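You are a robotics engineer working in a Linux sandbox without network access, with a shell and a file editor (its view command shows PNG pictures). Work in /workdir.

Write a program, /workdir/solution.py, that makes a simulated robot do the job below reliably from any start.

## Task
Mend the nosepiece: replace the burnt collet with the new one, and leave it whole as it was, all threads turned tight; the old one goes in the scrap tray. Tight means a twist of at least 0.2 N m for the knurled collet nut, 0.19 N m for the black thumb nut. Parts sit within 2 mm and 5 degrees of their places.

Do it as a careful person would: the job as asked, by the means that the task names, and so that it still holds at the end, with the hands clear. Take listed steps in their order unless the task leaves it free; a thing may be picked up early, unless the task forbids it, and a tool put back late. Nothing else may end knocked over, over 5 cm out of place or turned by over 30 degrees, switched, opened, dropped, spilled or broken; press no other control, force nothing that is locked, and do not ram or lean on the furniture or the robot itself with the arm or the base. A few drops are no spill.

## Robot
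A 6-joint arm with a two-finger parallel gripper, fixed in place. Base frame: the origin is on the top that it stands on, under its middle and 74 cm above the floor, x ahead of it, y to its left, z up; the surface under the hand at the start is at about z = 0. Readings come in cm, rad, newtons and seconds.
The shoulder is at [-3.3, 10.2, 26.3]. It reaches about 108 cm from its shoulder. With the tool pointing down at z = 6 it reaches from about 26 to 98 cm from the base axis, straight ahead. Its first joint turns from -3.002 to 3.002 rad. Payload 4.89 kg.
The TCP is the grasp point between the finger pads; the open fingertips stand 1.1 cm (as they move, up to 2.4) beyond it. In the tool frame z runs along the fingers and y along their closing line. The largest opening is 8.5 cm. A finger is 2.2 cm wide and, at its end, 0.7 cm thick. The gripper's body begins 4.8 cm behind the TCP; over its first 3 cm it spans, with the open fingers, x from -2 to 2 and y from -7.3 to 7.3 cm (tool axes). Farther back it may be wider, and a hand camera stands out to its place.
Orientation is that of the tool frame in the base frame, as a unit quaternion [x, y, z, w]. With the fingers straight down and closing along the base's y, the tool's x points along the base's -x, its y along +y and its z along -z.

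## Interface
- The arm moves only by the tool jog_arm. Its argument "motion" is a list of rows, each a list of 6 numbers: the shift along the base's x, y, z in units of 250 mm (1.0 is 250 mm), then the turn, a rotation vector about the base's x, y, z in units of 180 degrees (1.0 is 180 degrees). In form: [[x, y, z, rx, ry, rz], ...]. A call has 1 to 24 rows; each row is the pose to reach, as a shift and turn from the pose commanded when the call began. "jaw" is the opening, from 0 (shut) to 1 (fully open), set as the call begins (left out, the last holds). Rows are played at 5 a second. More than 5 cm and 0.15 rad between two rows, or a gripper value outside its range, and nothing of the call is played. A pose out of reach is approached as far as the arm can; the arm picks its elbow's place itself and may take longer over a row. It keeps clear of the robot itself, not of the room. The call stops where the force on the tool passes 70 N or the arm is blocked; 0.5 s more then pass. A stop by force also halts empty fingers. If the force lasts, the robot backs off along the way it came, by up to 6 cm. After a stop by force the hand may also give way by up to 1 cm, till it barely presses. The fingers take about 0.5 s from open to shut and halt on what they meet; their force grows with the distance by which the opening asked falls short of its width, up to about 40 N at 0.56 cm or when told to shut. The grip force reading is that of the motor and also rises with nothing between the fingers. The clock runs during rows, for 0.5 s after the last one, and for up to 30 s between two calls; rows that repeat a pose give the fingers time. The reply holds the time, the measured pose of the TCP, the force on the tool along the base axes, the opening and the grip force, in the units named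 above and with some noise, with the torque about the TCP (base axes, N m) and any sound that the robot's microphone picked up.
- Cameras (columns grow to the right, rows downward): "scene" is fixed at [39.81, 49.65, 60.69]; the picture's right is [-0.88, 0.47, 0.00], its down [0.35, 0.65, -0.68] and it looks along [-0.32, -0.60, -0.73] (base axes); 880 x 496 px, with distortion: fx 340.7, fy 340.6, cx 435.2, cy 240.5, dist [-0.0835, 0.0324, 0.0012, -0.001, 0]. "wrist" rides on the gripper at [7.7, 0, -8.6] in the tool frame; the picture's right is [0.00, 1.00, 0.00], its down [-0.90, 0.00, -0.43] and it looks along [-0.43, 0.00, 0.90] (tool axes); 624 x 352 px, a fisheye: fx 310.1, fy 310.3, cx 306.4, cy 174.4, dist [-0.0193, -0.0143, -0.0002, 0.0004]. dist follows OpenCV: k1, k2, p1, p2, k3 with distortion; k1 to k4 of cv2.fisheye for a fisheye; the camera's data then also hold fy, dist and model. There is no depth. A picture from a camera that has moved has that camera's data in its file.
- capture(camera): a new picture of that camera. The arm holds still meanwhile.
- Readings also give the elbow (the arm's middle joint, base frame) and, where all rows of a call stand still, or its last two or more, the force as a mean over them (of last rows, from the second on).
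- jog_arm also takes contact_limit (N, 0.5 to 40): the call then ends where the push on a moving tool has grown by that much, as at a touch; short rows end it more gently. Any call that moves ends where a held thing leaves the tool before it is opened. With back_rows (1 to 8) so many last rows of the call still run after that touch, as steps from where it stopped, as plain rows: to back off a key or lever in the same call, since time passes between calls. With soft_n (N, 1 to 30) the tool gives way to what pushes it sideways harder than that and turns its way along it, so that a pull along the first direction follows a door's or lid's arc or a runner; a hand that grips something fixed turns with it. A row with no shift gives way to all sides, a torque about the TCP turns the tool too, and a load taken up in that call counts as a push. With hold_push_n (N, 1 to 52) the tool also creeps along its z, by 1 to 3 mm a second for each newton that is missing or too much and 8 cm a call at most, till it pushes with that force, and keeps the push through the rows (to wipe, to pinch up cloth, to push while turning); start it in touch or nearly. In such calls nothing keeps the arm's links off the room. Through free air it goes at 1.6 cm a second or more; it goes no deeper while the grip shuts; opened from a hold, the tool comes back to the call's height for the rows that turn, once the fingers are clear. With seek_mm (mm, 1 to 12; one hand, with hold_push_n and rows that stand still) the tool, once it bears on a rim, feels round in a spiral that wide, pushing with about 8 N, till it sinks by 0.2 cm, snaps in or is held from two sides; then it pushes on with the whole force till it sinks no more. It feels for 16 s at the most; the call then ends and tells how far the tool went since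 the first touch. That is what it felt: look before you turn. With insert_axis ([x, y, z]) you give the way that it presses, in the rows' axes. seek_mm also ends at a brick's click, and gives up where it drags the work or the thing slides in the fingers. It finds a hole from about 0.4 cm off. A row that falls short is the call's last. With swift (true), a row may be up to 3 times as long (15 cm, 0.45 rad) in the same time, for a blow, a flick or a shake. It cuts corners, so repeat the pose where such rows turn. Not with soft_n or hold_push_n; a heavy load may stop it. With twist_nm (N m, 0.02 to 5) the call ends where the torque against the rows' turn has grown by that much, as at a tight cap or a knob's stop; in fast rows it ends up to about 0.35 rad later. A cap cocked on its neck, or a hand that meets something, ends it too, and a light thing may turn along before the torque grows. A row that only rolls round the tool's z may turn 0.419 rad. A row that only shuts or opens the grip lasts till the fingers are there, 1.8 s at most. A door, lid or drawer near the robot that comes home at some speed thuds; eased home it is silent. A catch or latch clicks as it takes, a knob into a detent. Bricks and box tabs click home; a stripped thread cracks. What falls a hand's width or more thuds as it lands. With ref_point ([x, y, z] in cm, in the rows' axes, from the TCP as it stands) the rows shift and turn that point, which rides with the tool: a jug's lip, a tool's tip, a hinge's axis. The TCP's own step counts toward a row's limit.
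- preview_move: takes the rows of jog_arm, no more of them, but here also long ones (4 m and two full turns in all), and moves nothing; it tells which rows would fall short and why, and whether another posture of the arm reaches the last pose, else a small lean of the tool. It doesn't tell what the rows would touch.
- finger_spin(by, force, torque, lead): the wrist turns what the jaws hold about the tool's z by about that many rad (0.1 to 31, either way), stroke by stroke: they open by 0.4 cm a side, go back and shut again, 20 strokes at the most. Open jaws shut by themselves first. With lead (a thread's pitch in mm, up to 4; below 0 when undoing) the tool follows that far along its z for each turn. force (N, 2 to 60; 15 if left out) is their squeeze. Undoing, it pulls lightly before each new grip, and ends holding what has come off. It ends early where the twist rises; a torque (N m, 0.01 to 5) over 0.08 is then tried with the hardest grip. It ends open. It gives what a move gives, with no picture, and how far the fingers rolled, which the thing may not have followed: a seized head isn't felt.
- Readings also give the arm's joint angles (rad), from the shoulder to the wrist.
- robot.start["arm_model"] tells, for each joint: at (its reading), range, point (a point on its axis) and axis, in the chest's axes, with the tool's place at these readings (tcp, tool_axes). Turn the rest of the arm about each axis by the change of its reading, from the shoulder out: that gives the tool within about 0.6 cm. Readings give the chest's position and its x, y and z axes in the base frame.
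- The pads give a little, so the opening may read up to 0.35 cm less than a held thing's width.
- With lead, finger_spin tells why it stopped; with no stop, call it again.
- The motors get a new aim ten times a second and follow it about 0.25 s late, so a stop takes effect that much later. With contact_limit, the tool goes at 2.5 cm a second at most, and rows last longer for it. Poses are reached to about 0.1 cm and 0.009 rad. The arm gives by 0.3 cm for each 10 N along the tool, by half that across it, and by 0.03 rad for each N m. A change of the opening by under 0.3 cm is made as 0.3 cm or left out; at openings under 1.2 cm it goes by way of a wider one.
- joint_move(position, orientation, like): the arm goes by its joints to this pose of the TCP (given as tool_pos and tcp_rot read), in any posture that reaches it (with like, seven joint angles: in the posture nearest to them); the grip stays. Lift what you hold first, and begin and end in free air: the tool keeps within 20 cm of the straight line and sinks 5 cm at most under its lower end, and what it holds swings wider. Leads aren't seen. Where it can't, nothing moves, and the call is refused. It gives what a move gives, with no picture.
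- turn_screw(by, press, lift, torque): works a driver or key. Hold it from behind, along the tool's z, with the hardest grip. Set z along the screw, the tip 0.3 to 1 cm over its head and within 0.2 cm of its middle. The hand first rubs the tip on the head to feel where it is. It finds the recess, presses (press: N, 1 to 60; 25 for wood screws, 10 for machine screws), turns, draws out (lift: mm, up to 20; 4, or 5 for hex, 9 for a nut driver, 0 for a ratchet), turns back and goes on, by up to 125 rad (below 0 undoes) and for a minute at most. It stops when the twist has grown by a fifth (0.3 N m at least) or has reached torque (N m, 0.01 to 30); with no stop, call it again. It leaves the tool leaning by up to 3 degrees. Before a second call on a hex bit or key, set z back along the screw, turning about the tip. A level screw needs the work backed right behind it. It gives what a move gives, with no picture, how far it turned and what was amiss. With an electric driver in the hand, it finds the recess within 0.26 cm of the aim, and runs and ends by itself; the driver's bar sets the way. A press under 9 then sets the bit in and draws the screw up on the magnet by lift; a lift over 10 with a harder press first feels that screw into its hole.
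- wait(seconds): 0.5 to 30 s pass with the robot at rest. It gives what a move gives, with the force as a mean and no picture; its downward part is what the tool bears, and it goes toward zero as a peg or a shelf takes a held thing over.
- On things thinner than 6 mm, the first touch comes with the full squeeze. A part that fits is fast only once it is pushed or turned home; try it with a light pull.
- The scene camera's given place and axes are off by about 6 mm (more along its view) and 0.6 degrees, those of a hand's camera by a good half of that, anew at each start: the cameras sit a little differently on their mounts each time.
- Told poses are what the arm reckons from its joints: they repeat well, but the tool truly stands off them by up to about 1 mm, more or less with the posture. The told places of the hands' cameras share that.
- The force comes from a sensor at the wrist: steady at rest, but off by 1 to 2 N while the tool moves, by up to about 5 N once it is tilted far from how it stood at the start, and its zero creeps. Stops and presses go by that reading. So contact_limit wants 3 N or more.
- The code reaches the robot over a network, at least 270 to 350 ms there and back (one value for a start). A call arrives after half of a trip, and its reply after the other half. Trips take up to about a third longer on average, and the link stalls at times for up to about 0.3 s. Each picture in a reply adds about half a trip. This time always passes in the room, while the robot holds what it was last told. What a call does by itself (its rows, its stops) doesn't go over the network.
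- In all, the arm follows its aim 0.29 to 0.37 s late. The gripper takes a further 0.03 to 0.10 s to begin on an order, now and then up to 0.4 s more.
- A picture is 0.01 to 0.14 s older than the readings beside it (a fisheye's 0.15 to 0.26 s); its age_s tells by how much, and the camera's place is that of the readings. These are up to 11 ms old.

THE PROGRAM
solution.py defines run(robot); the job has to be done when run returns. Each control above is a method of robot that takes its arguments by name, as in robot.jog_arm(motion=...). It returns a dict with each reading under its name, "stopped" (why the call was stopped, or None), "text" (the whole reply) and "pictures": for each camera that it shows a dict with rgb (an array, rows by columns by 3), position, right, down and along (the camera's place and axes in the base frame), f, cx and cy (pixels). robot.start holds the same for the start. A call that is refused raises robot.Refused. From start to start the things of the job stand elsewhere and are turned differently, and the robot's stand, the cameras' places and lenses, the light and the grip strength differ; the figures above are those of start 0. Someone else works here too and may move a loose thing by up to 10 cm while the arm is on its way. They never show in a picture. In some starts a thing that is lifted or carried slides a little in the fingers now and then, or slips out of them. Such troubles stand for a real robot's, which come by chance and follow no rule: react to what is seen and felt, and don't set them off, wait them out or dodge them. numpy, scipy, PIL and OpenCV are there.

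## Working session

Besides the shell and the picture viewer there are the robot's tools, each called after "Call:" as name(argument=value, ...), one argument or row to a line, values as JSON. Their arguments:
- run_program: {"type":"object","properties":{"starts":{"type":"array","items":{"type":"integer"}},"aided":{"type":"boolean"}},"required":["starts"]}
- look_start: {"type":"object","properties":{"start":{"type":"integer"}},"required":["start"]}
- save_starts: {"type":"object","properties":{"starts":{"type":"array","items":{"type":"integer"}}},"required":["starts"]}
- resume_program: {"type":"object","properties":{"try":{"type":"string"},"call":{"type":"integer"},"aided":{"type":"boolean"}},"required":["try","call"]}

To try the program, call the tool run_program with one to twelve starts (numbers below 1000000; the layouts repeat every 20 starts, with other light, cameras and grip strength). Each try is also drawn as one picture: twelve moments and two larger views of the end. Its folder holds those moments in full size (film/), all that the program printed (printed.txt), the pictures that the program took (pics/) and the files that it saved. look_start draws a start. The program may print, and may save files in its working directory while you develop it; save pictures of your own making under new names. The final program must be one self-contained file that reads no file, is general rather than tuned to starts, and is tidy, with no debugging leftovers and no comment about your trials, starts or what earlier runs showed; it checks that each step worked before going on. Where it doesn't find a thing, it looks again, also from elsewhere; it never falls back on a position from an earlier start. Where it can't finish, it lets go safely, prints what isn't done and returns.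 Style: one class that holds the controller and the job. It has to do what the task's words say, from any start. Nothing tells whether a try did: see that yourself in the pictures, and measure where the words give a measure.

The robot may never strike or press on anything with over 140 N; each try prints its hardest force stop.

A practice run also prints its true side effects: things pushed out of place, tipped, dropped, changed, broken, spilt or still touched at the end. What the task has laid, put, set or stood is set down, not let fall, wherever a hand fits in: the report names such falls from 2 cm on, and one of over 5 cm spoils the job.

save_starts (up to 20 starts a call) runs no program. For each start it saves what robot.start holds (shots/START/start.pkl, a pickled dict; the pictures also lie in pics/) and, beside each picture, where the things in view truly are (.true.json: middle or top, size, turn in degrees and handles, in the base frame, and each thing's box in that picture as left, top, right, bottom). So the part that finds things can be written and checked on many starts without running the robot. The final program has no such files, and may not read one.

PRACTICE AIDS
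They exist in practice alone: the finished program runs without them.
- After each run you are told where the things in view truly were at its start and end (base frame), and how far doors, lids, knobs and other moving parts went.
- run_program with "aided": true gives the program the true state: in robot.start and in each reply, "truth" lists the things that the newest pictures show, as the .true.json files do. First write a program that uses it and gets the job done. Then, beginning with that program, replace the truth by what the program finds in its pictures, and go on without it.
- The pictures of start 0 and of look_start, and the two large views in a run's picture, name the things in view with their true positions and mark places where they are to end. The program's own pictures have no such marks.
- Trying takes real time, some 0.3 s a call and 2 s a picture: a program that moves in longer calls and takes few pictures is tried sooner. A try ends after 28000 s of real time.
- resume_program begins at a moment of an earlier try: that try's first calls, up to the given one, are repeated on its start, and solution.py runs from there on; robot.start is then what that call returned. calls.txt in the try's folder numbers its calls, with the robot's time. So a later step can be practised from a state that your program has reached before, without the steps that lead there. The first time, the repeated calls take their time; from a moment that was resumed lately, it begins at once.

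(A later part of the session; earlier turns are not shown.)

Call:
run_program(
  starts=[4,6,7,8,14,2],
  aided=true,
)

```text
start 4: the program ran to its end; ended at 1697 s after 803 calls; force stops 0; side effects: none; picture: runs/021_start4/film.png
truly, at the start (base frame, cm): new collet middle [57.5, 4.4, 2.0], turned 78.0 degrees; aluminium foot middle [75.0, -5.0, 7.6], turned -180.0 degrees; knurled collet nut middle [75.0, -5.0, 5.1], turned -180.0 degrees; black thumb nut middle [79.8, -5.0, 8.6], turned -180.0 degrees; black thumb nut middle [70.2, -5.0, 8.6], turned -180.0 degrees; gun scrap top [62.3, -17.9, 0.4], turned 146.0 degrees; white collet holder middle [55.0, -3.0, 1.1], turned 180.0 degrees
truly, at the end (base frame, cm): new collet middle [57.5, 4.4, 2.0], turned 78.0 degrees; aluminium foot middle [75.8, 21.3, 1.0], turned 159.0 degrees; knurled collet nut middle [75.0, -5.0, 5.1], turned -180.0 degrees; black thumb nut middle [86.7, -7.7, 1.2], turned -67.0 degrees; black thumb nut middle [64.0, -4.9, 1.1], turned 144.0 degrees; burnt collet middle [75.0, -5.0, 5.6], turned -180.0 degrees; gun scrap top [62.3, -17.9, 0.4], turned 146.0 degrees; white collet holder middle [55.0, -3.0, 1.1], turned 180.0 degrees; scrap tray middle [62.3, -17.9, 1.5], turned 146.0 degrees; leaflet middle [97.0, -24.1, 13.3], turned -172.0 degrees
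Trying again: the left thumb nut slipped out of the fingers.
Trying again: the foot slipped out of the fingers.
Trying again: the arm was stopped: stopped in row 2: the held thing left the tool; the commanded pose is now the measured one.
Trying again: the foot has moved.
Trying again: the foot slipped out of the fingers.
foot drops 9

start 6: the program ran to its end; ended at 585 s after 270 calls; force stops 0; side effects: gun foot on the floor; picture: runs/021_start6/film.png
truly, at the start (base frame, cm): new collet middle [58.8, 15.1, 0.8], turned 167.0 degrees; aluminium foot middle [75.0, 0.0, 7.6], turned -180.0 degrees; knurled collet nut middle [75.0, 0.0, 5.1], turned -180.0 degrees; black thumb nut middle [79.8, 0.0, 8.6], turned -180.0 degrees; black thumb nut middle [70.2, 0.0, 8.6], turned -180.0 degrees; gun scrap top [53.8, -5.7, 0.4], turned 176.0 degrees; scrap tray middle [53.8, -5.7, 1.5], turned 176.0 degrees; two-way radio middle [28.0, -39.0, 9.3], turned -168.0 degrees; pencil middle [51.0, -42.0, 0.4], turned -168.0 degrees; white collet holder middle [58.0, 7.0, 1.1], turned 165.0 degrees
truly, at the end (base frame, cm): new collet middle [58.8, 15.1, 0.8], turned 167.0 degrees; aluminium foot middle [73.9, 52.5, -73.0], turned 54.0 degrees; knurled collet nut middle [75.0, 0.0, 5.1], turned -180.0 degrees; black thumb nut middle [86.1, 0.2, 1.1], turned 139.0 degrees; black thumb nut middle [67.5, 9.6, 1.1], turned 153.0 degrees; burnt collet middle [75.0, 0.0, 5.6], turned -180.0 degrees; gun scrap top [53.8, -5.7, 0.4], turned 176.0 degrees; scrap tray middle [53.8, -5.7, 1.5], turned 176.0 degrees; white collet holder middle [58.0, 7.0, 1.1], turned 165.0 degrees; pencil middle [51.0, -42.0, 0.4], turned -168.0 degrees; two-way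 radio middle [28.0, -39.0, 9.3], turned -168.0 degrees; leaflet middle [92.0, -28.4, 13.3], turned 174.0 degrees
Stopped the foot is nowhere to be seen
foot drops 2

start 7: the program ran to its end; ended at 1606 s after 741 calls; force stops 0; side effects: none; picture: runs/021_start7/film.png
truly, at the start (base frame, cm): new collet middle [80.5, 23.0, 2.0], turned 122.0 degrees; aluminium foot middle [75.0, 10.0, 7.6], turned -180.0 degrees; knurled collet nut middle [75.0, 10.0, 5.1], turned -180.0 degrees; black thumb nut middle [79.8, 10.0, 8.6], turned -180.0 degrees; black thumb nut middle [70.2, 10.0, 8.6], turned -180.0 degrees; gun scrap top [55.0, 0.3, 0.4], turned -1.0 degrees
truly, at the end (base frame, cm): new collet middle [83.7, 28.9, 0.8], turned 156.0 degrees; aluminium foot middle [71.0, 21.4, 1.4], turned -80.0 degrees; knurled collet nut middle [75.0, 10.0, 5.1], turned -180.0 degrees; black thumb nut middle [86.0, 10.0, 1.1], turned 147.0 degrees; black thumb nut middle [63.9, 10.0, 1.1], turned 148.0 degrees; burnt collet middle [75.0, 10.0, 5.6], turned -180.0 degrees; gun scrap top [55.0, 0.3, 0.4], turned -1.0 degrees; white collet holder middle [55.0, 12.0, 1.1], turned 180.0 degrees; scrap tray middle [55.0, 0.3, 1.5], turned -1.0 degrees; leaflet middle [101.2, -13.5, 13.3], turned -178.0 degrees
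Trying again: the foot slipped out of the fingers.
Trying again: the foot slipped out of the fingers.
Trying again: the foot has moved.
foot drops 12

start 8: the program ran to its end; ended at 896 s after 419 calls; force stops 0; side effects: none; picture: runs/021_start8/film.png
truly, at the start (base frame, cm): new collet middle [89.3, -15.4, 2.0], turned -151.0 degrees; aluminium foot middle [75.0, -10.0, 7.6], turned -180.0 degrees; knurled collet nut middle [75.0, -10.0, 5.1], turned -180.0 degrees; black thumb nut middle [79.8, -10.0, 8.6], turned -180.0 degrees; black thumb nut middle [70.2, -10.0, 8.6], turned -180.0 degrees; gun scrap top [54.9, -23.6, 0.4], turned 175.0 degrees; white collet holder middle [55.0, -8.0, 1.1], turned -180.0 degrees
truly, at the end (base frame, cm): new collet middle [89.3, -15.4, 2.0], turned -151.0 degrees; aluminium foot middle [74.8, 0.7, 1.0], turned -3.0 degrees; knurled collet nut middle [75.0, -10.0, 5.1], turned -180.0 degrees; black thumb nut middle [86.0, -10.0, 1.1], turned 148.0 degrees; black thumb nut middle [63.9, -10.0, 1.1], turned 136.0 degrees; burnt collet middle [75.0, -10.0, 5.6], turned -180.0 degrees; gun scrap top [54.9, -23.6, 0.4], turned 175.0 degrees; leaflet middle [85.1, -35.9, 13.3], turned -178.0 degrees
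Stopped the foot lies where it can't be gripped
foot drops 4

start 14: the program ran to its end; ended at 1353 s after 612 calls; force stops 0; side effects: none; picture: runs/021_start14/film.png
truly, at the start (base frame, cm): new collet middle [55.0, 16.6, 2.0], turned 110.0 degrees; aluminium foot middle [75.0, 0.0, 7.6], turned -180.0 degrees; knurled collet nut middle [75.0, 0.0, 5.1], turned -180.0 degrees; black thumb nut middle [79.8, 0.0, 8.6], turned -180.0 degrees; black thumb nut middle [70.2, 0.0, 8.6], turned -180.0 degrees; gun scrap top [53.7, -13.8, 0.4], turned -175.0 degrees; two-way radio middle [28.0, -39.0, 9.3], turned -168.0 degrees; pencil middle [51.0, -42.0, 0.4], turned -168.0 degrees; scrap tray middle [53.7, -13.8, 1.5], turned -175.0 degrees
truly, at the end (base frame, cm): new collet middle [55.0, 16.6, 2.0], turned 110.0 degrees; aluminium foot middle [76.9, 11.8, 1.0], turned -136.0 degrees; knurled collet nut middle [75.0, 0.0, 5.1], turned -180.0 degrees; black thumb nut middle [88.1, 2.5, 1.1], turned 38.0 degrees; black thumb nut middle [64.1, 0.0, 1.1], turned 136.0 degrees; burnt collet middle [75.0, 0.0, 5.6], turned -180.0 degrees; gun scrap top [53.7, -13.8, 0.4], turned -175.0 degrees; white collet holder middle [55.0, 2.0, 1.1], turned -180.0 degrees; leaflet middle [99.9, -22.6, 13.3], turned -160.0 degrees
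Trying again: the left thumb nut slipped out of the fingers.
Trying again: the foot slipped out of the fingers.
Stopped there is no room to set the foot down
foot drops 5

start 2: the program ran to its end; ended at 1547 s after 694 calls; force stops 0; side effects: none; picture: runs/021_start2/film.png
truly, at the start (base frame, cm): new collet middle [64.0, 4.5, 2.0], turned -108.0 degrees; aluminium foot middle [80.0, -5.0, 7.6], turned 0.0 degrees; knurled collet nut middle [80.0, -5.0, 5.1], turned 0.0 degrees; black thumb nut middle [75.2, -5.0, 8.6], turned 0.0 degrees; black thumb nut middle [84.8, -5.0, 8.6], turned 0.0 degrees; gun scrap top [96.3, 14.7, 0.4], turned -9.0 degrees; leaflet middle [57.1, 20.2, 13.3], turned -6.0 degrees
truly, at the end (base frame, cm): new collet middle [64.0, 4.5, 2.0], turned -108.0 degrees; aluminium foot middle [79.9, -21.5, 1.0], turned 5.0 degrees; knurled collet nut middle [80.0, -5.0, 5.1], turned 0.0 degrees; black thumb nut middle [69.0, -5.0, 1.1], turned -33.0 degrees; black thumb nut middle [91.0, -5.0, 1.1], turned -40.0 degrees; burnt collet middle [80.0, -5.0, 5.6], turned 0.0 degrees; gun scrap top [96.3, 14.7, 0.4], turned -9.0 degrees; white collet holder middle [100.0, -7.0, 1.1], turned 0.0 degrees; scrap tray middle [96.3, 14.7, 1.5], turned -9.0 degrees; leaflet middle [57.1, 20.2, 13.3], turned -6.0 degrees
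Trying again: the foot has moved.
Trying again: the foot slipped out of the fingers.
foot drops 10
```

```bash
cd /workdir && for s in 8 14 6; do echo "=== $s"; grep -v "settle left\|free?\|still.*True" runs/021_start$s/log.txt | cut -c1-170 | tail -14; done; for s in 4 7 2; do echo "=== $s"; grep  "DROP\|identify foot\|plan foot\|PRINT\|release foot\|STOP" runs/021_start$s/log.txt | cut -c1-140 ; done
```

```text
=== 8
t  741 s061   sight foot 0.30 at [-0.68 -2.34  3.28] tilt 100 err [ 3.37 -6.35  2.33] true tilt 0 n16 1.0s
t  762 s064   identify foot 0.74 at [ 2.8  -8.78  0.93] tilt 0 err [-0.12  0.09 -0.  ] true tilt 0 n39 2.4s
t  762 s064   plan foot w 2.6 z 3.60 slant 0 pitch 0 [ 0.   -0.    3.55] q6 0.04 intr 0.00 1.6s
t  793 s068   slide foot 0.00 at [ 4.   -8.98  6.84] tilt 0 err [-0.11  0.09  0.01] true tilt 0
t  799 s068   felt 4 z 3.64 base 0.06 [0.2, -0.5, 0.8]
t  801 s068   release foot at [ 3.94 -8.99  0.94] tilt 0
t  820 s071   identify foot 0.74 at [ 3.94 -8.95  0.94] tilt 0 err [-0.07  0.06  0.01] true tilt 0 n39 4.0s
t  820 s071   plan foot w 3.4 z 2.58 slant 0 pitch 0 [0.3  0.   2.51] q6 -0.41 intr 0.00 2.0s
t  855 s073   DROP foot [-0.12 -5.22 13.1 ]
t  856 s073 == both foot calls 328
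t  873 s076   sight foot 0.35 at [-25.54  15.8    1.87] tilt 170 err [ 25.65 -26.35   0.86] true tilt 180 n16 1.8s
t  873 s076   sight foot 0.23 at [-29.31  17.03   2.31] tilt 158 err [ 29.42 -27.57   1.29] true tilt 180 n16 1.7s
t  890 s079   identify foot 0.42 at [-24.39  16.45   2.28] tilt 85 err [ 24.5  -27.     1.27] true tilt 180 n37 5.5s
PRINT Stopped the foot lies where it can't be gripped
=== 14
t 1286 s122   felt 5 z 9.65 base 8.14 [0.8, 0.4, 0.5]
t 1291 s124   slide foot 0.00 at [ 13.99 -24.04  11.54] tilt 90 err [1.29 0.33 2.06] true tilt 79
t 1296 s124   felt 5 z 9.65 base 8.14 [0.4, 1.0, 0.7]
t 1300 s125   slide foot 0.00 at [ 22.   -27.07  11.54] tilt 90 err [1.28 0.34 2.07] true tilt 79
t 1303 s125   felt 5 z 9.68 base 8.17 [1.6, 0.8, 1.0]
t 1308 s126   slide foot 0.00 at [  6.04 -27.06  11.53] tilt 90 err [1.34 0.24 2.05] true tilt 79
t 1311 s126   felt 5 z 9.65 base 8.14 [0.8, 1.0, 0.9]
t 1317 s127   slide foot 0.00 at [ -1.   -22.97  11.52] tilt 90 err [ 1.18 -0.75  2.04] true tilt 79
t 1320 s127   felt 5 z 9.63 base 8.12 [1.3, 0.0, -0.6]
t 1324 s128   slide foot 0.00 at [ -5.97 -16.08  11.55] tilt 90 err [ 0.96 -1.03  2.05] true tilt 79
t 1328 s128   felt 5 z 9.67 base 8.16 [0.8, 0.2, -0.3]
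PRINT Stopped there is no room to set the foot down
t 1332 s130   slide foot 0.00 at [-10.91 -23.    11.54] tilt 90 err [ 0.69 -1.32  2.05] true tilt 79
t 1337 s130   felt 5 z 9.67 base 8.16 [0.6, 0.3, 0.0]
=== 6
t  350 s016   sight foot 0.22 at [-0.85 -2.1   4.01] tilt 88 err [-0.04 -8.13  2.99] true tilt 0 n16 2.1s
t  372 s019   identify foot 0.76 at [ -0.91 -10.26   0.92] tilt 0 err [-0.    0.04 -0.07] true tilt 0 n39 5.8s
t  372 s019   plan foot w 3.4 z 2.49 slant 0 pitch 0 [0.   0.   2.51] q6 0.07 intr 0.00 3.9s
t  407 s021   DROP foot [-0.01 -3.   12.76]
t  408 s021 == both foot calls 175
t  425 s024   sight foot 0.23 at [ 1.61 -2.14  3.92] tilt 89 err [ -0.51 -50.29  76.91] true tilt 0 n16 2.8s
t  444 s027   sight foot 0.22 at [ 0.39 -1.66  4.01] tilt 115 err [  0.72 -50.77  76.99] true tilt 0 n16 1.4s
t  481 s033   sight foot 0.23 at [7.73 0.63 3.84] tilt 98 err [ -6.61 -53.07  76.82] true tilt 0 n16 2.5s
t  524 s039   sight foot 0.32 at [-33.57  21.62   1.89] tilt 92 err [ 34.74 -73.95  74.85] true tilt 0 n16 1.1s
t  524 s039   sight foot 0.38 at [ 0.75 -2.83  3.57] tilt 104 err [  0.36 -49.6   76.56] true tilt 0 n16 1.1s
t  545 s042   identify foot 0.20 at [ 0.59 -2.79  3.63] tilt 102 err [  0.51 -49.64  76.62] true tilt 0 n3 0.5s
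t  559 s045   identify foot 0.34 at [-33.78  22.08   1.25] tilt 162 err [ 34.95 -74.42  74.21] true tilt 0 n37 3.5s
t  578 s048   sight foot 0.22 at [16.3  -8.01  2.3 ] tilt 0 err [-15.21 -44.45  75.29] true tilt 0 n16 1.2s
PRINT Stopped the foot is nowhere to be seen
=== 4
PRINT Trying again: the left thumb nut slipped out of the fingers.
t  376 s020   DROP foot [-0.13 -4.04 13.19]
t  416 s026   identify foot 0.75 at [  0.41 -18.7    0.92] tilt 0 err [ 0.04  0.06 -0.04] true tilt 0 n37 6.0s
t  416 s026   plan foot w 3.4 z 2.52 slant 0 pitch 0 [0.   0.   2.51] q6 -0.25 intr 0.00 2.6s
PRINT Trying again: the foot slipped out of the fingers.
t  448 s028   STOP stopped in row 2: the held thing left the tool; the commanded pose is now the measured one [74.54 13.79  7.16]
PRINT Trying again: the arm was stopped: stopped in row 2: the held thing left the tool; the commanded pose is now the measured one.
t  486 s034   identify foot 0.74 at [  0.4  -18.77   0.9 ] tilt 0 err [-0.05  0.03 -0.05] true tilt 0 n37 3.1s
t  486 s034   plan foot w 3.4 z 2.51 slant 0 pitch 0 [0.   0.   2.51] q6 -0.25 intr 0.00 1.5s
PRINT Trying again: the foot has moved.
t  520 s038   identify foot 0.73 at [ -6.67 -12.43   0.96] tilt 0 err [ 0.03  0.1  -0.02] true tilt 0 n37 4.7s
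t  520 s038   plan foot w 3.4 z 2.55 slant 0 pitch 0 [-0.   -0.    2.51] q6 -0.08 intr 0.00 2.3s
t  554 s040   DROP foot [ 0.25 -3.99 13.39]
t  592 s046   identify foot 0.78 at [-0.23 -8.64  0.96] tilt 0 err [-0.01  0.1  -0.01] true tilt 0 n39 2.2s
t  592 s046   plan foot w 2.6 z 3.59 slant 0 pitch 0 [ 0.   -0.    3.55] q6 0.12 intr 0.00 2.3s
t  631 s050   release foot at [ -0.   -10.02   0.96] tilt 0
t  650 s053   identify foot 0.77 at [ -0.01 -10.1    0.86] tilt 0 err [-0.03  0.06 -0.1 ] true tilt 0 n39 2.2s
t  650 s053   plan foot w 3.4 z 2.61 slant 0 pitch 0 [-0.   -0.    2.66] q6 -0.19 intr 0.00 1.5s
t  683 s055   DROP foot [-0.3  -5.6  13.39]
t  757 s067   identify foot 0.64 at [ -0.23 -11.17   0.94] tilt 180 err [-0.01  0.03 -0.02] true tilt 180 n3 0.4s
t  757 s067   plan foot w 3.4 z 2.94 slant 45 pitch 135 [0.32 0.   1.75] q6 -0.09 intr 0.00 1.2s
t  798 s071   release foot at [ -0.06 -12.92   5.96] tilt 90
t  820 s074   identify foot 0.48 at [ -0.06 -12.99   6.  ] tilt 90 err [0.02 0.04 0.03] true tilt 90 n37 1.8s
t  820 s074   plan foot w 3.4 z 7.28 slant 45 pitch 45 [ 0.62 -0.    2.38] q6 -0.04 intr 0.00 0.3s
t  863 s078   release foot at [  0.99 -13.     1.21] tilt 0
t  884 s081   identify foot 0.77 at [  0.91 -13.03   0.91] tilt 0 err [-0.05  0.09 -0.05] true tilt 0 n37 2.7s
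t  884 s081   plan foot w 3.4 z 2.51 slant 0 pitch 0 [-0.    0.    2.51] q6 -0.08 intr 0.00 1.8s
t  918 s083   DROP foot [-0.1  -7.8  13.21]
t  956 s089   identify foot 0.77 at [-0.03 -7.72  0.92] tilt 0 err [-0.    0.08 -0.05] true tilt 0 n39 4.0s
t  956 s089   plan foot w 2.6 z 3.55 slant 0 pitch 0 [0.   0.   3.55] q6 0.11 intr 0.00 2.1s
t  997 s093   release foot at [  3.   -10.01   0.93] tilt 0
t 1016 s096   identify foot 0.77 at [  2.99 -10.07   0.91] tilt 0 err [-0.03  0.03 -0.06] true tilt 0 n39 3.2s
t 1016 s096   plan foot w 3.4 z 2.51 slant 0 pitch 0 [-0.    0.    2.51] q6 -0.16 intr 0.00 2.7s
t 1050 s098   DROP foot [ 0.41 -6.15 13.2 ]
t 1086 s104   identify foot 0.75 at [ 0.14 -7.47  1.39] tilt 14 err [0.03 0.03 0.02] true tilt 14 n39 2.5s
t 1086 s104   plan foot w 3.4 z 3.09 slant 14 pitch 0 [0.   0.   2.66] q6 -0.05 intr 0.00 1.4s
t 1120 s106   DROP foot [-0.32 -1.11 13.44]
t 1159 s112   identify foot 0.62 at [  0.87 -15.35   0.91] tilt 180 err [-0.02  0.01 -0.05] true tilt 180 n1 0.4s
t 1159 s112   plan foot w 3.4 z 2.91 slant 45 pitch 135 [0.32 0.   1.75] q6 -0.15 intr 0.00 1.9s
t 1193 s116   release foot at [  1.01 -15.06   5.92] tilt 90
t 1215 s119   identify foot 0.46 at [  1.02 -15.12   5.98] tilt 90 err [-0.06  0.08  0.02] true tilt 90 n37 2.0s
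t 1215 s119   plan foot w 3.4 z 7.26 slant 45 pitch 45 [0.62 0.   2.38] q6 -0.03 intr 0.00 0.3s
t 1255 s123   release foot at [  2.07 -15.     1.2 ] tilt 0
t 1276 s126   identify foot 0.75 at [  1.95 -15.09   0.9 ] tilt 0 err [ 0.01  0.05 -0.06] true tilt 0 n37 2.3s
t 1276 s126   plan foot w 3.4 z 2.51 slant 0 pitch 0 [ 0.   -0.    2.51] q6 -0.06 intr 0.00 1.9s
t 1309 s128   DROP foot [ 0.31 -2.14 13.15]
t 1349 s134   identify foot 0.79 at [  2.77 -18.51   0.89] tilt 0 err [-0.03  0.07 -0.06] true tilt 0 n37 2.9s
t 1349 s134   plan foot w 3.4 z 2.50 slant 0 pitch 0 [0.   0.   2.51] q6 -0.99 intr 0.00 1.3s
t 1382 s136   DROP foot [-0.15 -1.72 13.21]
t 1422 s142   identify foot 0.61 at [  0.29 -23.07   1.49] tilt 113 err [-0.05  0.03  0.03] true tilt 113 n37 1.9s
t 1422 s142   plan foot w 1.9 z 3.45 slant 27 pitch 90 [-0.    0.95  2.15] q6 -0.60 intr 0.00 0.4s
PRINT Trying again: the foot slipped out of the fingers.
t 1491 s150   identify foot 0.34 at [ 0.22 -2.45  2.27] tilt 118 err [ -1.45 -19.99   1.29] true tilt 180 n39 1.9s
t 1528 s156   identify foot 0.61 at [ -1.26 -22.5    0.93] tilt 180 err [ 0.01  0.06 -0.03] true tilt 180 n1 0.1s
t 1528 s156   plan foot w 3.4 z 2.93 slant 45 pitch 135 [-0.32 -0.    1.75] q6 -0.08 intr 0.00 1.0s
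t 1571 s160   release foot at [ -0.96 -22.03   6.  ] tilt 90
t 1591 s163   identify foot 0.43 at [ -0.93 -22.09   5.98] tilt 90 err [-0.02  0.04  0.03] true tilt 90 n37 1.8s
t 1591 s163   plan foot w 3.4 z 7.28 slant 45 pitch 45 [0.62 0.   2.38] q6 -2.55 intr 0.00 0.4s
t 1634 s167   release foot at [ -2.09 -22.03   1.16] tilt 0
t 1655 s170   identify foot 0.76 at [ -2.1  -22.08   0.94] tilt 0 err [ 0.05  0.04 -0.02] true tilt 0 n37 2.0s
t 1655 s170   plan foot w 3.4 z 2.55 slant 0 pitch 0 [-0.    0.    2.51] q6 0.05 intr 0.00 1.3s
t 1689 s172   DROP foot [-0.18 -2.47 13.19]
=== 7
t  341 s013   DROP foot [ 0.08 -6.58 13.23]
t  384 s019   identify foot 0.80 at [  0.62 -11.14   0.9 ] tilt 0 err [-0.   -0.12 -0.03] true tilt 0 n39 2.9s
t  384 s019   plan foot w 3.4 z 2.53 slant 0 pitch 0 [0.   0.   2.51] q6 -0.10 intr 0.00 3.5s
t  413 s021   DROP foot [ 0.56 -5.2  13.18]
t  453 s027   identify foot 0.78 at [ 0.52 -7.48  1.32] tilt 15 err [ 0.01 -0.08  0.08] true tilt 14 n39 2.2s
t  453 s027   plan foot w 3.4 z 3.04 slant 15 pitch 0 [-0.    0.    2.66] q6 0.16 intr 0.00 1.5s
t  485 s029   DROP foot [-0.24 -2.16 13.35]
t  526 s035   identify foot 0.76 at [-8.71 -6.77  1.4 ] tilt 17 err [-0.06 -0.07  0.04] true tilt 17 n39 3.7s
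t  526 s035   plan foot w 2.6 z 3.93 slant 17 pitch 0 [ 0.   -0.    3.55] q6 -1.15 intr 0.00 1.7s
t  567 s039   release foot at [-11.02  -9.02   0.9 ] tilt 0
t  586 s042   identify foot 0.76 at [-11.04  -9.02   0.98] tilt 0 err [-0.04 -0.12  0.02] true tilt 0 n37 2.5s
t  586 s042   plan foot w 3.4 z 2.58 slant 0 pitch 0 [-0.    0.    2.51] q6 1.55 intr 0.00 1.2s
t  624 s044   DROP foot [ 0.36 -2.64 13.14]
t  663 s050   identify foot 0.82 at [ -1.52 -18.26   0.88] tilt 0 err [ 0.02 -0.1  -0.04] true tilt 0 n37 2.4s
t  663 s050   plan foot w 3.4 z 2.53 slant 0 pitch 0 [0.   0.   2.51] q6 0.85 intr 0.00 1.4s
PRINT Trying again: the foot slipped out of the fingers.
t  727 s058   identify foot 0.80 at [ -1.7  -17.85   0.9 ] tilt 0 err [ 0.   -0.11 -0.02] true tilt 0 n37 2.7s
t  727 s058   plan foot w 3.4 z 2.54 slant 0 pitch 0 [0.   0.   2.51] q6 0.74 intr 0.00 1.6s
t  760 s060   DROP foot [-0.06 -3.81 13.16]
t  799 s066   identify foot 0.79 at [-0.43 -9.77  0.95] tilt 0 err [-0.05 -0.09  0.02] true tilt 0 n39 3.1s
t  799 s066   plan foot w 3.4 z 2.58 slant 0 pitch 0 [0.   0.   2.51] q6 0.02 intr 0.00 3.0s
t  830 s068   DROP foot [ 0.13 -4.59 13.21]
t  870 s074   identify foot 0.77 at [ 6.07 -7.18  1.38] tilt 16 err [-0.04 -0.1   0.05] true tilt 16 n39 3.4s
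t  870 s074   plan foot w 3.4 z 3.10 slant 16 pitch 0 [0.   0.   2.66] q6 0.19 intr 0.00 4.8s
PRINT Trying again: the foot slipped out of the fingers.
t  938 s082   identify foot 0.78 at [ 5.96 -6.94  1.46] tilt 14 err [-0.03 -0.14  0.04] true tilt 14 n39 2.4s
t  938 s082   plan foot w 3.4 z 3.20 slant 14 pitch 0 [0.   0.   2.66] q6 0.28 intr 0.00 1.4s
t  972 s084   DROP foot [ 0.11 -6.39 13.26]
t 1012 s090   identify foot 0.72 at [ 1.49 -8.28  1.66] tilt 7 err [-0.06 -0.09  0.02] true tilt 7 n39 3.6s
t 1012 s090   plan foot w 3.4 z 3.28 slant 7 pitch 0 [-0.    0.    2.51] q6 -0.56 intr 0.00 1.8s
t 1049 s092   DROP foot [ 0.1  -5.01 13.14]
t 1088 s098   identify foot 0.73 at [ -1.32 -11.01   0.92] tilt 0 err [-0.06 -0.05 -0.01] true tilt 0 n39 2.6s
t 1088 s098   plan foot w 3.4 z 2.55 slant 0 pitch 0 [ 0.   -0.    2.51] q6 0.51 intr 0.00 2.8s
t 1121 s100   DROP foot [ 0.4  -7.16 13.15]
t 1160 s106   identify foot 0.80 at [  0.02 -12.34   0.91] tilt 0 err [-0.01 -0.03 -0.01] true tilt 0 n37 3.0s
t 1160 s106   plan foot w 3.4 z 2.55 slant 0 pitch 0 [-0.    0.    2.51] q6 0.13 intr 0.00 1.6s
t 1189 s108   DROP foot [-0.21 -2.01 13.13]
t 1269 s120   identify foot 0.68 at [ 8.85 -9.48  0.92] tilt 180 err [-0.03 -0.11  0.01] true tilt 180 n37 3.3s
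t 1269 s120   plan foot w 3.4 z 2.97 slant 45 pitch 135 [ 0.32 -0.    1.75] q6 -2.34 intr 0.00 1.8s
t 1313 s124   release foot at [ 10.   -12.06   5.94] tilt 90
t 1334 s127   identify foot 0.45 at [  9.88 -12.13   5.96] tilt 90 err [-0.06 -0.07  0.06] true tilt 90 n37 1.6s
t 1334 s127   plan foot w 3.4 z 7.31 slant 45 pitch 45 [ 0.62 -0.    2.38] q6 -0.22 intr 0.00 0.4s
t 1374 s131   release foot at [ 11.02 -13.98   1.01] tilt 0
t 1395 s134   identify foot 0.80 at [ 10.97 -14.     0.86] tilt 0 err [-0.06 -0.1  -0.03] true tilt 0 n37 2.4s
t 1395 s134   plan foot w 3.4 z 2.53 slant 0 pitch 0 [0.   0.   2.51] q6 -0.10 intr 0.00 1.5s
t 1430 s136   DROP foot [ 0.25 -6.32 13.18]
t 1469 s142   identify foot 0.76 at [-0.87 -8.59  1.37] tilt 8 err [-0.01 -0.08  0.03] true tilt 8 n39 2.1s
t 1469 s142   plan foot w 3.4 z 2.98 slant 8 pitch 0 [0.   0.   2.51] q6 -0.15 intr 0.00 1.4s
PRINT Trying again: the foot has moved.
t 1505 s146   identify foot 0.78 at [ -6.33 -12.14   0.93] tilt 0 err [-0.06 -0.01 -0.01] true tilt 0 n39 2.3s
t 1505 s146   plan foot w 2.6 z 3.59 slant 0 pitch 0 [0.9  0.   3.55] q6 0.89 intr 0.00 2.2s
t 1547 s151   release foot at [-14.97 -11.98   0.94] tilt 0
t 1566 s154   identify foot 0.84 at [-14.98 -11.97   0.95] tilt 0 err [-0.01 -0.06 -0.01] true tilt 0 n37 2.0s
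t 1566 s154   plan foot w 3.4 z 2.56 slant 0 pitch 0 [0.   0.   2.51] q6 -1.04 intr 0.00 1.1s
t 1599 s156   DROP foot [-0.4  -0.61 13.23]
=== 2
t  328 s013   DROP foot [-0.13 -2.04 13.39]
t  371 s019   identify foot 0.75 at [ -4.58 -13.1    0.92] tilt 0 err [-0.01  0.06 -0.05] true tilt 0 n37 4.7s
t  371 s019   plan foot w 3.4 z 2.51 slant 0 pitch 0 [ 0.   -0.    2.51] q6 -0.25 intr 0.00 3.7s
t  405 s021   DROP foot [-0.11 -3.75 13.34]
t  445 s027   identify foot 0.74 at [  0.08 -11.91   0.9 ] tilt 0 err [ 0.06  0.05 -0.08] true tilt 0 n39 3.1s
t  445 s027   plan foot w 3.4 z 2.48 slant 0 pitch 0 [-0.    0.    2.51] q6 -0.36 intr 0.00 1.5s
PRINT Trying again: the foot has moved.
t  479 s031   identify foot 0.73 at [-5.28 -8.46  0.94] tilt 0 err [ 0.01  0.11 -0.04] true tilt 0 n39 5.1s
t  479 s031   plan foot w 2.6 z 3.56 slant 0 pitch 0 [-0.    0.    3.55] q6 -0.13 intr 0.00 1.7s
t  518 s035   release foot at [-4.88 -9.99  0.91] tilt 0
t  538 s038   identify foot 0.74 at [-4.87 -9.98  0.92] tilt 0 err [ 0.01  0.09 -0.06] true tilt 0 n39 2.4s
t  538 s038   plan foot w 3.4 z 2.50 slant 0 pitch 0 [0.15 0.   2.51] q6 -0.12 intr 0.00 1.6s
t  571 s040   DROP foot [-0.09 -2.26 13.29]
t  611 s046   identify foot 0.71 at [ -0.27 -17.52   0.91] tilt 0 err [ 0.09  0.04 -0.06] true tilt 0 n37 2.0s
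t  611 s046   plan foot w 3.4 z 2.50 slant 0 pitch 0 [ 0.   -0.    2.51] q6 0.65 intr 0.00 1.3s
t  642 s048   DROP foot [-0.17 -2.85 13.24]
t  683 s054   identify foot 0.77 at [ -0.7  -13.63   0.89] tilt 0 err [ 0.08  0.02 -0.09] true tilt 0 n37 2.7s
t  683 s054   plan foot w 3.4 z 2.47 slant 0 pitch 0 [ 0.   -0.    2.51] q6 -0.79 intr 0.00 1.9s
t  714 s056   DROP foot [ 0.2  -3.02 13.23]
t  756 s062   identify foot 0.71 at [ -1.06 -10.68   0.91] tilt 0 err [ 0.02  0.07 -0.07] true tilt 0 n39 4.3s
t  756 s062   plan foot w 3.4 z 2.50 slant 0 pitch 0 [-0.   -0.    2.51] q6 -0.45 intr 0.00 2.6s
t  785 s064   DROP foot [ 0.23 -5.94 13.27]
t  826 s070   identify foot 0.17 at [17.7  24.65  1.91] tilt 112 err [17.29 36.35  0.85] true tilt 180 n37 5.4s
t  868 s076   identify foot 0.11 at [23.11 23.67  2.13] tilt 102 err [22.71 35.35  1.08] true tilt 180 n37 1.8s
t  886 s079   identify foot 0.11 at [20.49 14.48  2.46] tilt 106 err [20.06 26.17  1.42] true tilt 180 n19 1.4s
t  926 s085   identify foot 0.08 at [-15.64  10.15   3.36] tilt 97 err [-16.09  21.95   2.37] true tilt 180 n13 2.0s
t  967 s091   identify foot 0.66 at [  0.57 -11.66   0.97] tilt 180 err [ 0.05  0.09 -0.01] true tilt 180 n39 1.9s
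t  967 s091   plan foot w 3.4 z 2.95 slant 45 pitch 135 [0.32 0.   1.75] q6 2.79 intr 0.00 1.2s
t 1006 s095   release foot at [  0.93 -13.03   6.01] tilt 90
t 1025 s098   identify foot 0.44 at [  1.01 -12.97   6.  ] tilt 90 err [0.09 0.09 0.02] true tilt 90 n37 3.4s
t 1025 s098   plan foot w 3.4 z 7.26 slant 45 pitch 45 [0.62 0.   2.38] q6 1.40 intr 0.00 0.6s
t 1072 s102   release foot at [  2.01 -16.04   1.32] tilt 0
t 1093 s105   identify foot 0.69 at [  1.99 -16.03   0.94] tilt 0 err [ 0.06  0.01 -0.04] true tilt 0 n37 3.5s
t 1093 s105   plan foot w 3.4 z 2.53 slant 0 pitch 0 [-0.   -0.    2.51] q6 0.09 intr 0.00 1.7s
t 1129 s107   DROP foot [ 0.14 -5.02 13.29]
t 1170 s113   identify foot 0.74 at [ -0.11 -11.38   0.93] tilt 0 err [ 0.07  0.07 -0.05] true tilt 0 n39 2.8s
t 1170 s113   plan foot w 3.4 z 2.51 slant 0 pitch 0 [ 0.   -0.    2.51] q6 -0.36 intr 0.00 1.8s
t 1204 s115   DROP foot [ 0.04 -5.71 13.26]
t 1245 s121   identify foot 0.10 at [22.88 17.5   2.55] tilt 93 err [23.36 29.48  1.5 ] true tilt 180 n5 0.6s
t 1262 s124   identify foot 0.12 at [18.6  24.86  2.29] tilt 83 err [19.1  36.86  1.23] true tilt 180 n12 0.9s
t 1302 s130   identify foot 0.14 at [21.67 24.24  1.63] tilt 110 err [22.17 36.23  0.58] true tilt 180 n37 1.7s
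t 1319 s133   identify foot 0.15 at [22.31 15.89  2.56] tilt 81 err [22.78 27.87  1.52] true tilt 180 n14 1.2s
t 1357 s139   identify foot 0.64 at [ -0.32 -12.03   0.94] tilt 180 err [ 0.06  0.02 -0.04] true tilt 180 n1 0.1s
t 1357 s139   plan foot w 3.4 z 2.92 slant 45 pitch 135 [-0.32  0.    1.75] q6 -0.20 intr 0.00 0.9s
PRINT Trying again: the foot slipped out of the fingers.
t 1429 s147   identify foot 0.76 at [ -7.98 -19.05   0.92] tilt 0 err [ 0.07  0.02 -0.04] true tilt 0 n37 2.0s
t 1429 s147   plan foot w 3.4 z 2.52 slant 0 pitch 0 [-0.    0.    2.51] q6 1.39 intr 0.00 1.4s
t 1468 s149   DROP foot [ 0.03 -6.06 13.23]
t 1507 s155   identify foot 0.69 at [  0.64 -17.41   0.95] tilt 0 err [ 0.01  0.04 -0.03] true tilt 0 n37 1.9s
t 1507 s155   plan foot w 3.4 z 2.54 slant 0 pitch 0 [-0.   -0.    2.51] q6 -0.47 intr 0.00 1.1s
t 1540 s157   DROP foot [ 0.17 -1.05 13.14]
```

```bash
cd /workdir && grep  "DROP\|identify foot\|plan foot\|PRINT\|release foot\|STOP\|slide" runs/021_start14/log.txt | cut -c1-150 | tail -32; grep -n "" runs/021_start4/calls.txt | sed -n 1,3p;  grep -v "settle left\|free?" runs/021_start4/log.txt | sed -n '/t  416/,/t  486/p' | cut -c1-200
```

```text
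t  780 s067   release foot at [ -0.03 -14.99   6.  ] tilt 90
t  802 s070   identify foot 0.43 at [ -0.06 -15.     5.94] tilt 90 err [-0.05 -0.11 -0.05] true tilt 90 n37 3.3s
t  802 s070   plan foot w 3.4 z 7.20 slant 45 pitch 45 [0.62 0.   2.38] q6 0.16 intr 0.00 0.5s
t  836 s074   slide foot 0.00 at [  0.96 -15.     6.71] tilt 0 err [ 0.02 -0.11  0.02] true tilt 0
t  844 s074   release foot at [  0.97 -14.97   1.24] tilt 0
t  866 s077   identify foot 0.79 at [  0.98 -14.96   0.93] tilt 0 err [-0.   -0.05 -0.07] true tilt 0 n37 3.6s
t  866 s077   plan foot w 3.4 z 2.49 slant 0 pitch 0 [0.   0.   2.51] q6 0.02 intr 0.00 2.6s
t  902 s079   DROP foot [-0.23 -4.19 12.74]
t  944 s085   identify foot 0.81 at [ -0.29 -18.5    0.89] tilt 0 err [-0.03 -0.1  -0.1 ] true tilt 0 n37 3.5s
t  944 s085   plan foot w 3.4 z 2.61 slant 0 pitch 0 [-0.   -0.    2.66] q6 0.74 intr 0.00 1.9s
t  981 s087   DROP foot [ 0.14 -1.81 12.94]
t 1022 s093   identify foot 0.63 at [  4.34 -14.21   0.89] tilt 180 err [ 0.03 -0.09 -0.11] true tilt 180 n37 3.1s
t 1022 s093   plan foot w 3.4 z 2.85 slant 45 pitch 135 [ 0.32 -0.    1.75] q6 -0.20 intr 0.00 1.3s
t 1060 s097   slide foot 0.00 at [  4.01 -13.99  11.42] tilt 90 err [ 0.08 -0.03  0.03] true tilt 91
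t 1068 s097   release foot at [  4.01 -13.99   6.02] tilt 90
t 1090 s100   identify foot 0.47 at [  4.08 -14.02   5.94] tilt 90 err [ 0.   -0.09 -0.05] true tilt 90 n37 2.1s
t 1090 s100   plan foot w 3.4 z 7.20 slant 45 pitch 45 [ 0.62 -0.    2.38] q6 0.00 intr 0.00 0.3s
PRINT Trying again: the foot slipped out of the fingers.
t 1166 s108   identify foot 0.76 at [  5.07 -14.11   0.91] tilt 0 err [ 0.01 -0.09 -0.08] true tilt 0 n37 2.1s
t 1166 s108   plan foot w 3.4 z 2.48 slant 0 pitch 0 [-0.   -0.    2.51] q6 -0.28 intr 0.00 1.3s
t 1197 s110   DROP foot [ 0.1  -5.06 12.74]
t 1237 s116   identify foot 0.69 at [ 2.97 -9.29  0.91] tilt 180 err [ 0.01 -0.02 -0.09] true tilt 180 n39 2.3s
t 1237 s116   plan foot w 3.4 z 2.87 slant 45 pitch 135 [0.32 0.   1.75] q6 -0.07 intr 0.00 1.1s
t 1274 s120   slide foot 0.00 at [  2.97 -13.11  11.5 ] tilt 90 err [ 0.01 -0.11  0.01] true tilt 90
t 1282 s122   slide foot 0.00 at [ 11.   -16.04  11.53] tilt 90 err [ 1.29 -0.08  2.04] true tilt 79
t 1291 s124   slide foot 0.00 at [ 13.99 -24.04  11.54] tilt 90 err [1.29 0.33 2.06] true tilt 79
t 1300 s125   slide foot 0.00 at [ 22.   -27.07  11.54] tilt 90 err [1.28 0.34 2.07] true tilt 79
t 1308 s126   slide foot 0.00 at [  6.04 -27.06  11.53] tilt 90 err [1.34 0.24 2.05] true tilt 79
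t 1317 s127   slide foot 0.00 at [ -1.   -22.97  11.52] tilt 90 err [ 1.18 -0.75  2.04] true tilt 79
t 1324 s128   slide foot 0.00 at [ -5.97 -16.08  11.55] tilt 90 err [ 0.96 -1.03  2.05] true tilt 79
PRINT Stopped there is no room to set the foot down
t 1332 s130   slide foot 0.00 at [-10.91 -23.    11.54] tilt 90 err [ 0.69 -1.32  2.05] true tilt 79
1:1 1.4 s jog_arm
2:2 4.6 s jog_arm
3:3 5.0 s capture
t  416 s026   identify foot 0.75 at [  0.41 -18.7    0.92] tilt 0 err [ 0.04  0.06 -0.04] true tilt 0 n37 6.0s
t  416 s026   plan foot w 3.4 z 2.52 slant 0 pitch 0 [0.   0.   2.51] q6 -0.25 intr 0.00 2.6s
t  432 s027   still foot True at [  0.41 -18.7    0.92] tilt 0 err [ 0.04  0.06 -0.04] true tilt 0
t  441 s028   still foot True at [  0.41 -18.7    0.92] tilt 0 err [ 0.04  0.06 -0.04] true tilt 0
PRINT Trying again: the foot slipped out of the fingers.
t  448 s028   STOP stopped in row 2: the held thing left the tool; the commanded pose is now the measured one [74.54 13.79  7.16]
PRINT Trying again: the arm was stopped: stopped in row 2: the held thing left the tool; the commanded pose is now the measured one.
t  466 s031   sight foot 0.77 at [  0.4  -18.78   0.9 ] tilt 0 err [-0.05  0.03 -0.06] true tilt 0 n16 2.9s
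t  466 s031   sight foot 0.20 at [-2.53  5.79  4.27] tilt 73 err [  2.92 -24.53   3.28] true tilt 0 n16 2.1s
t  486 s034   identify foot 0.74 at [  0.4  -18.77   0.9 ] tilt 0 err [-0.05  0.03 -0.05] true tilt 0 n37 3.1s
```

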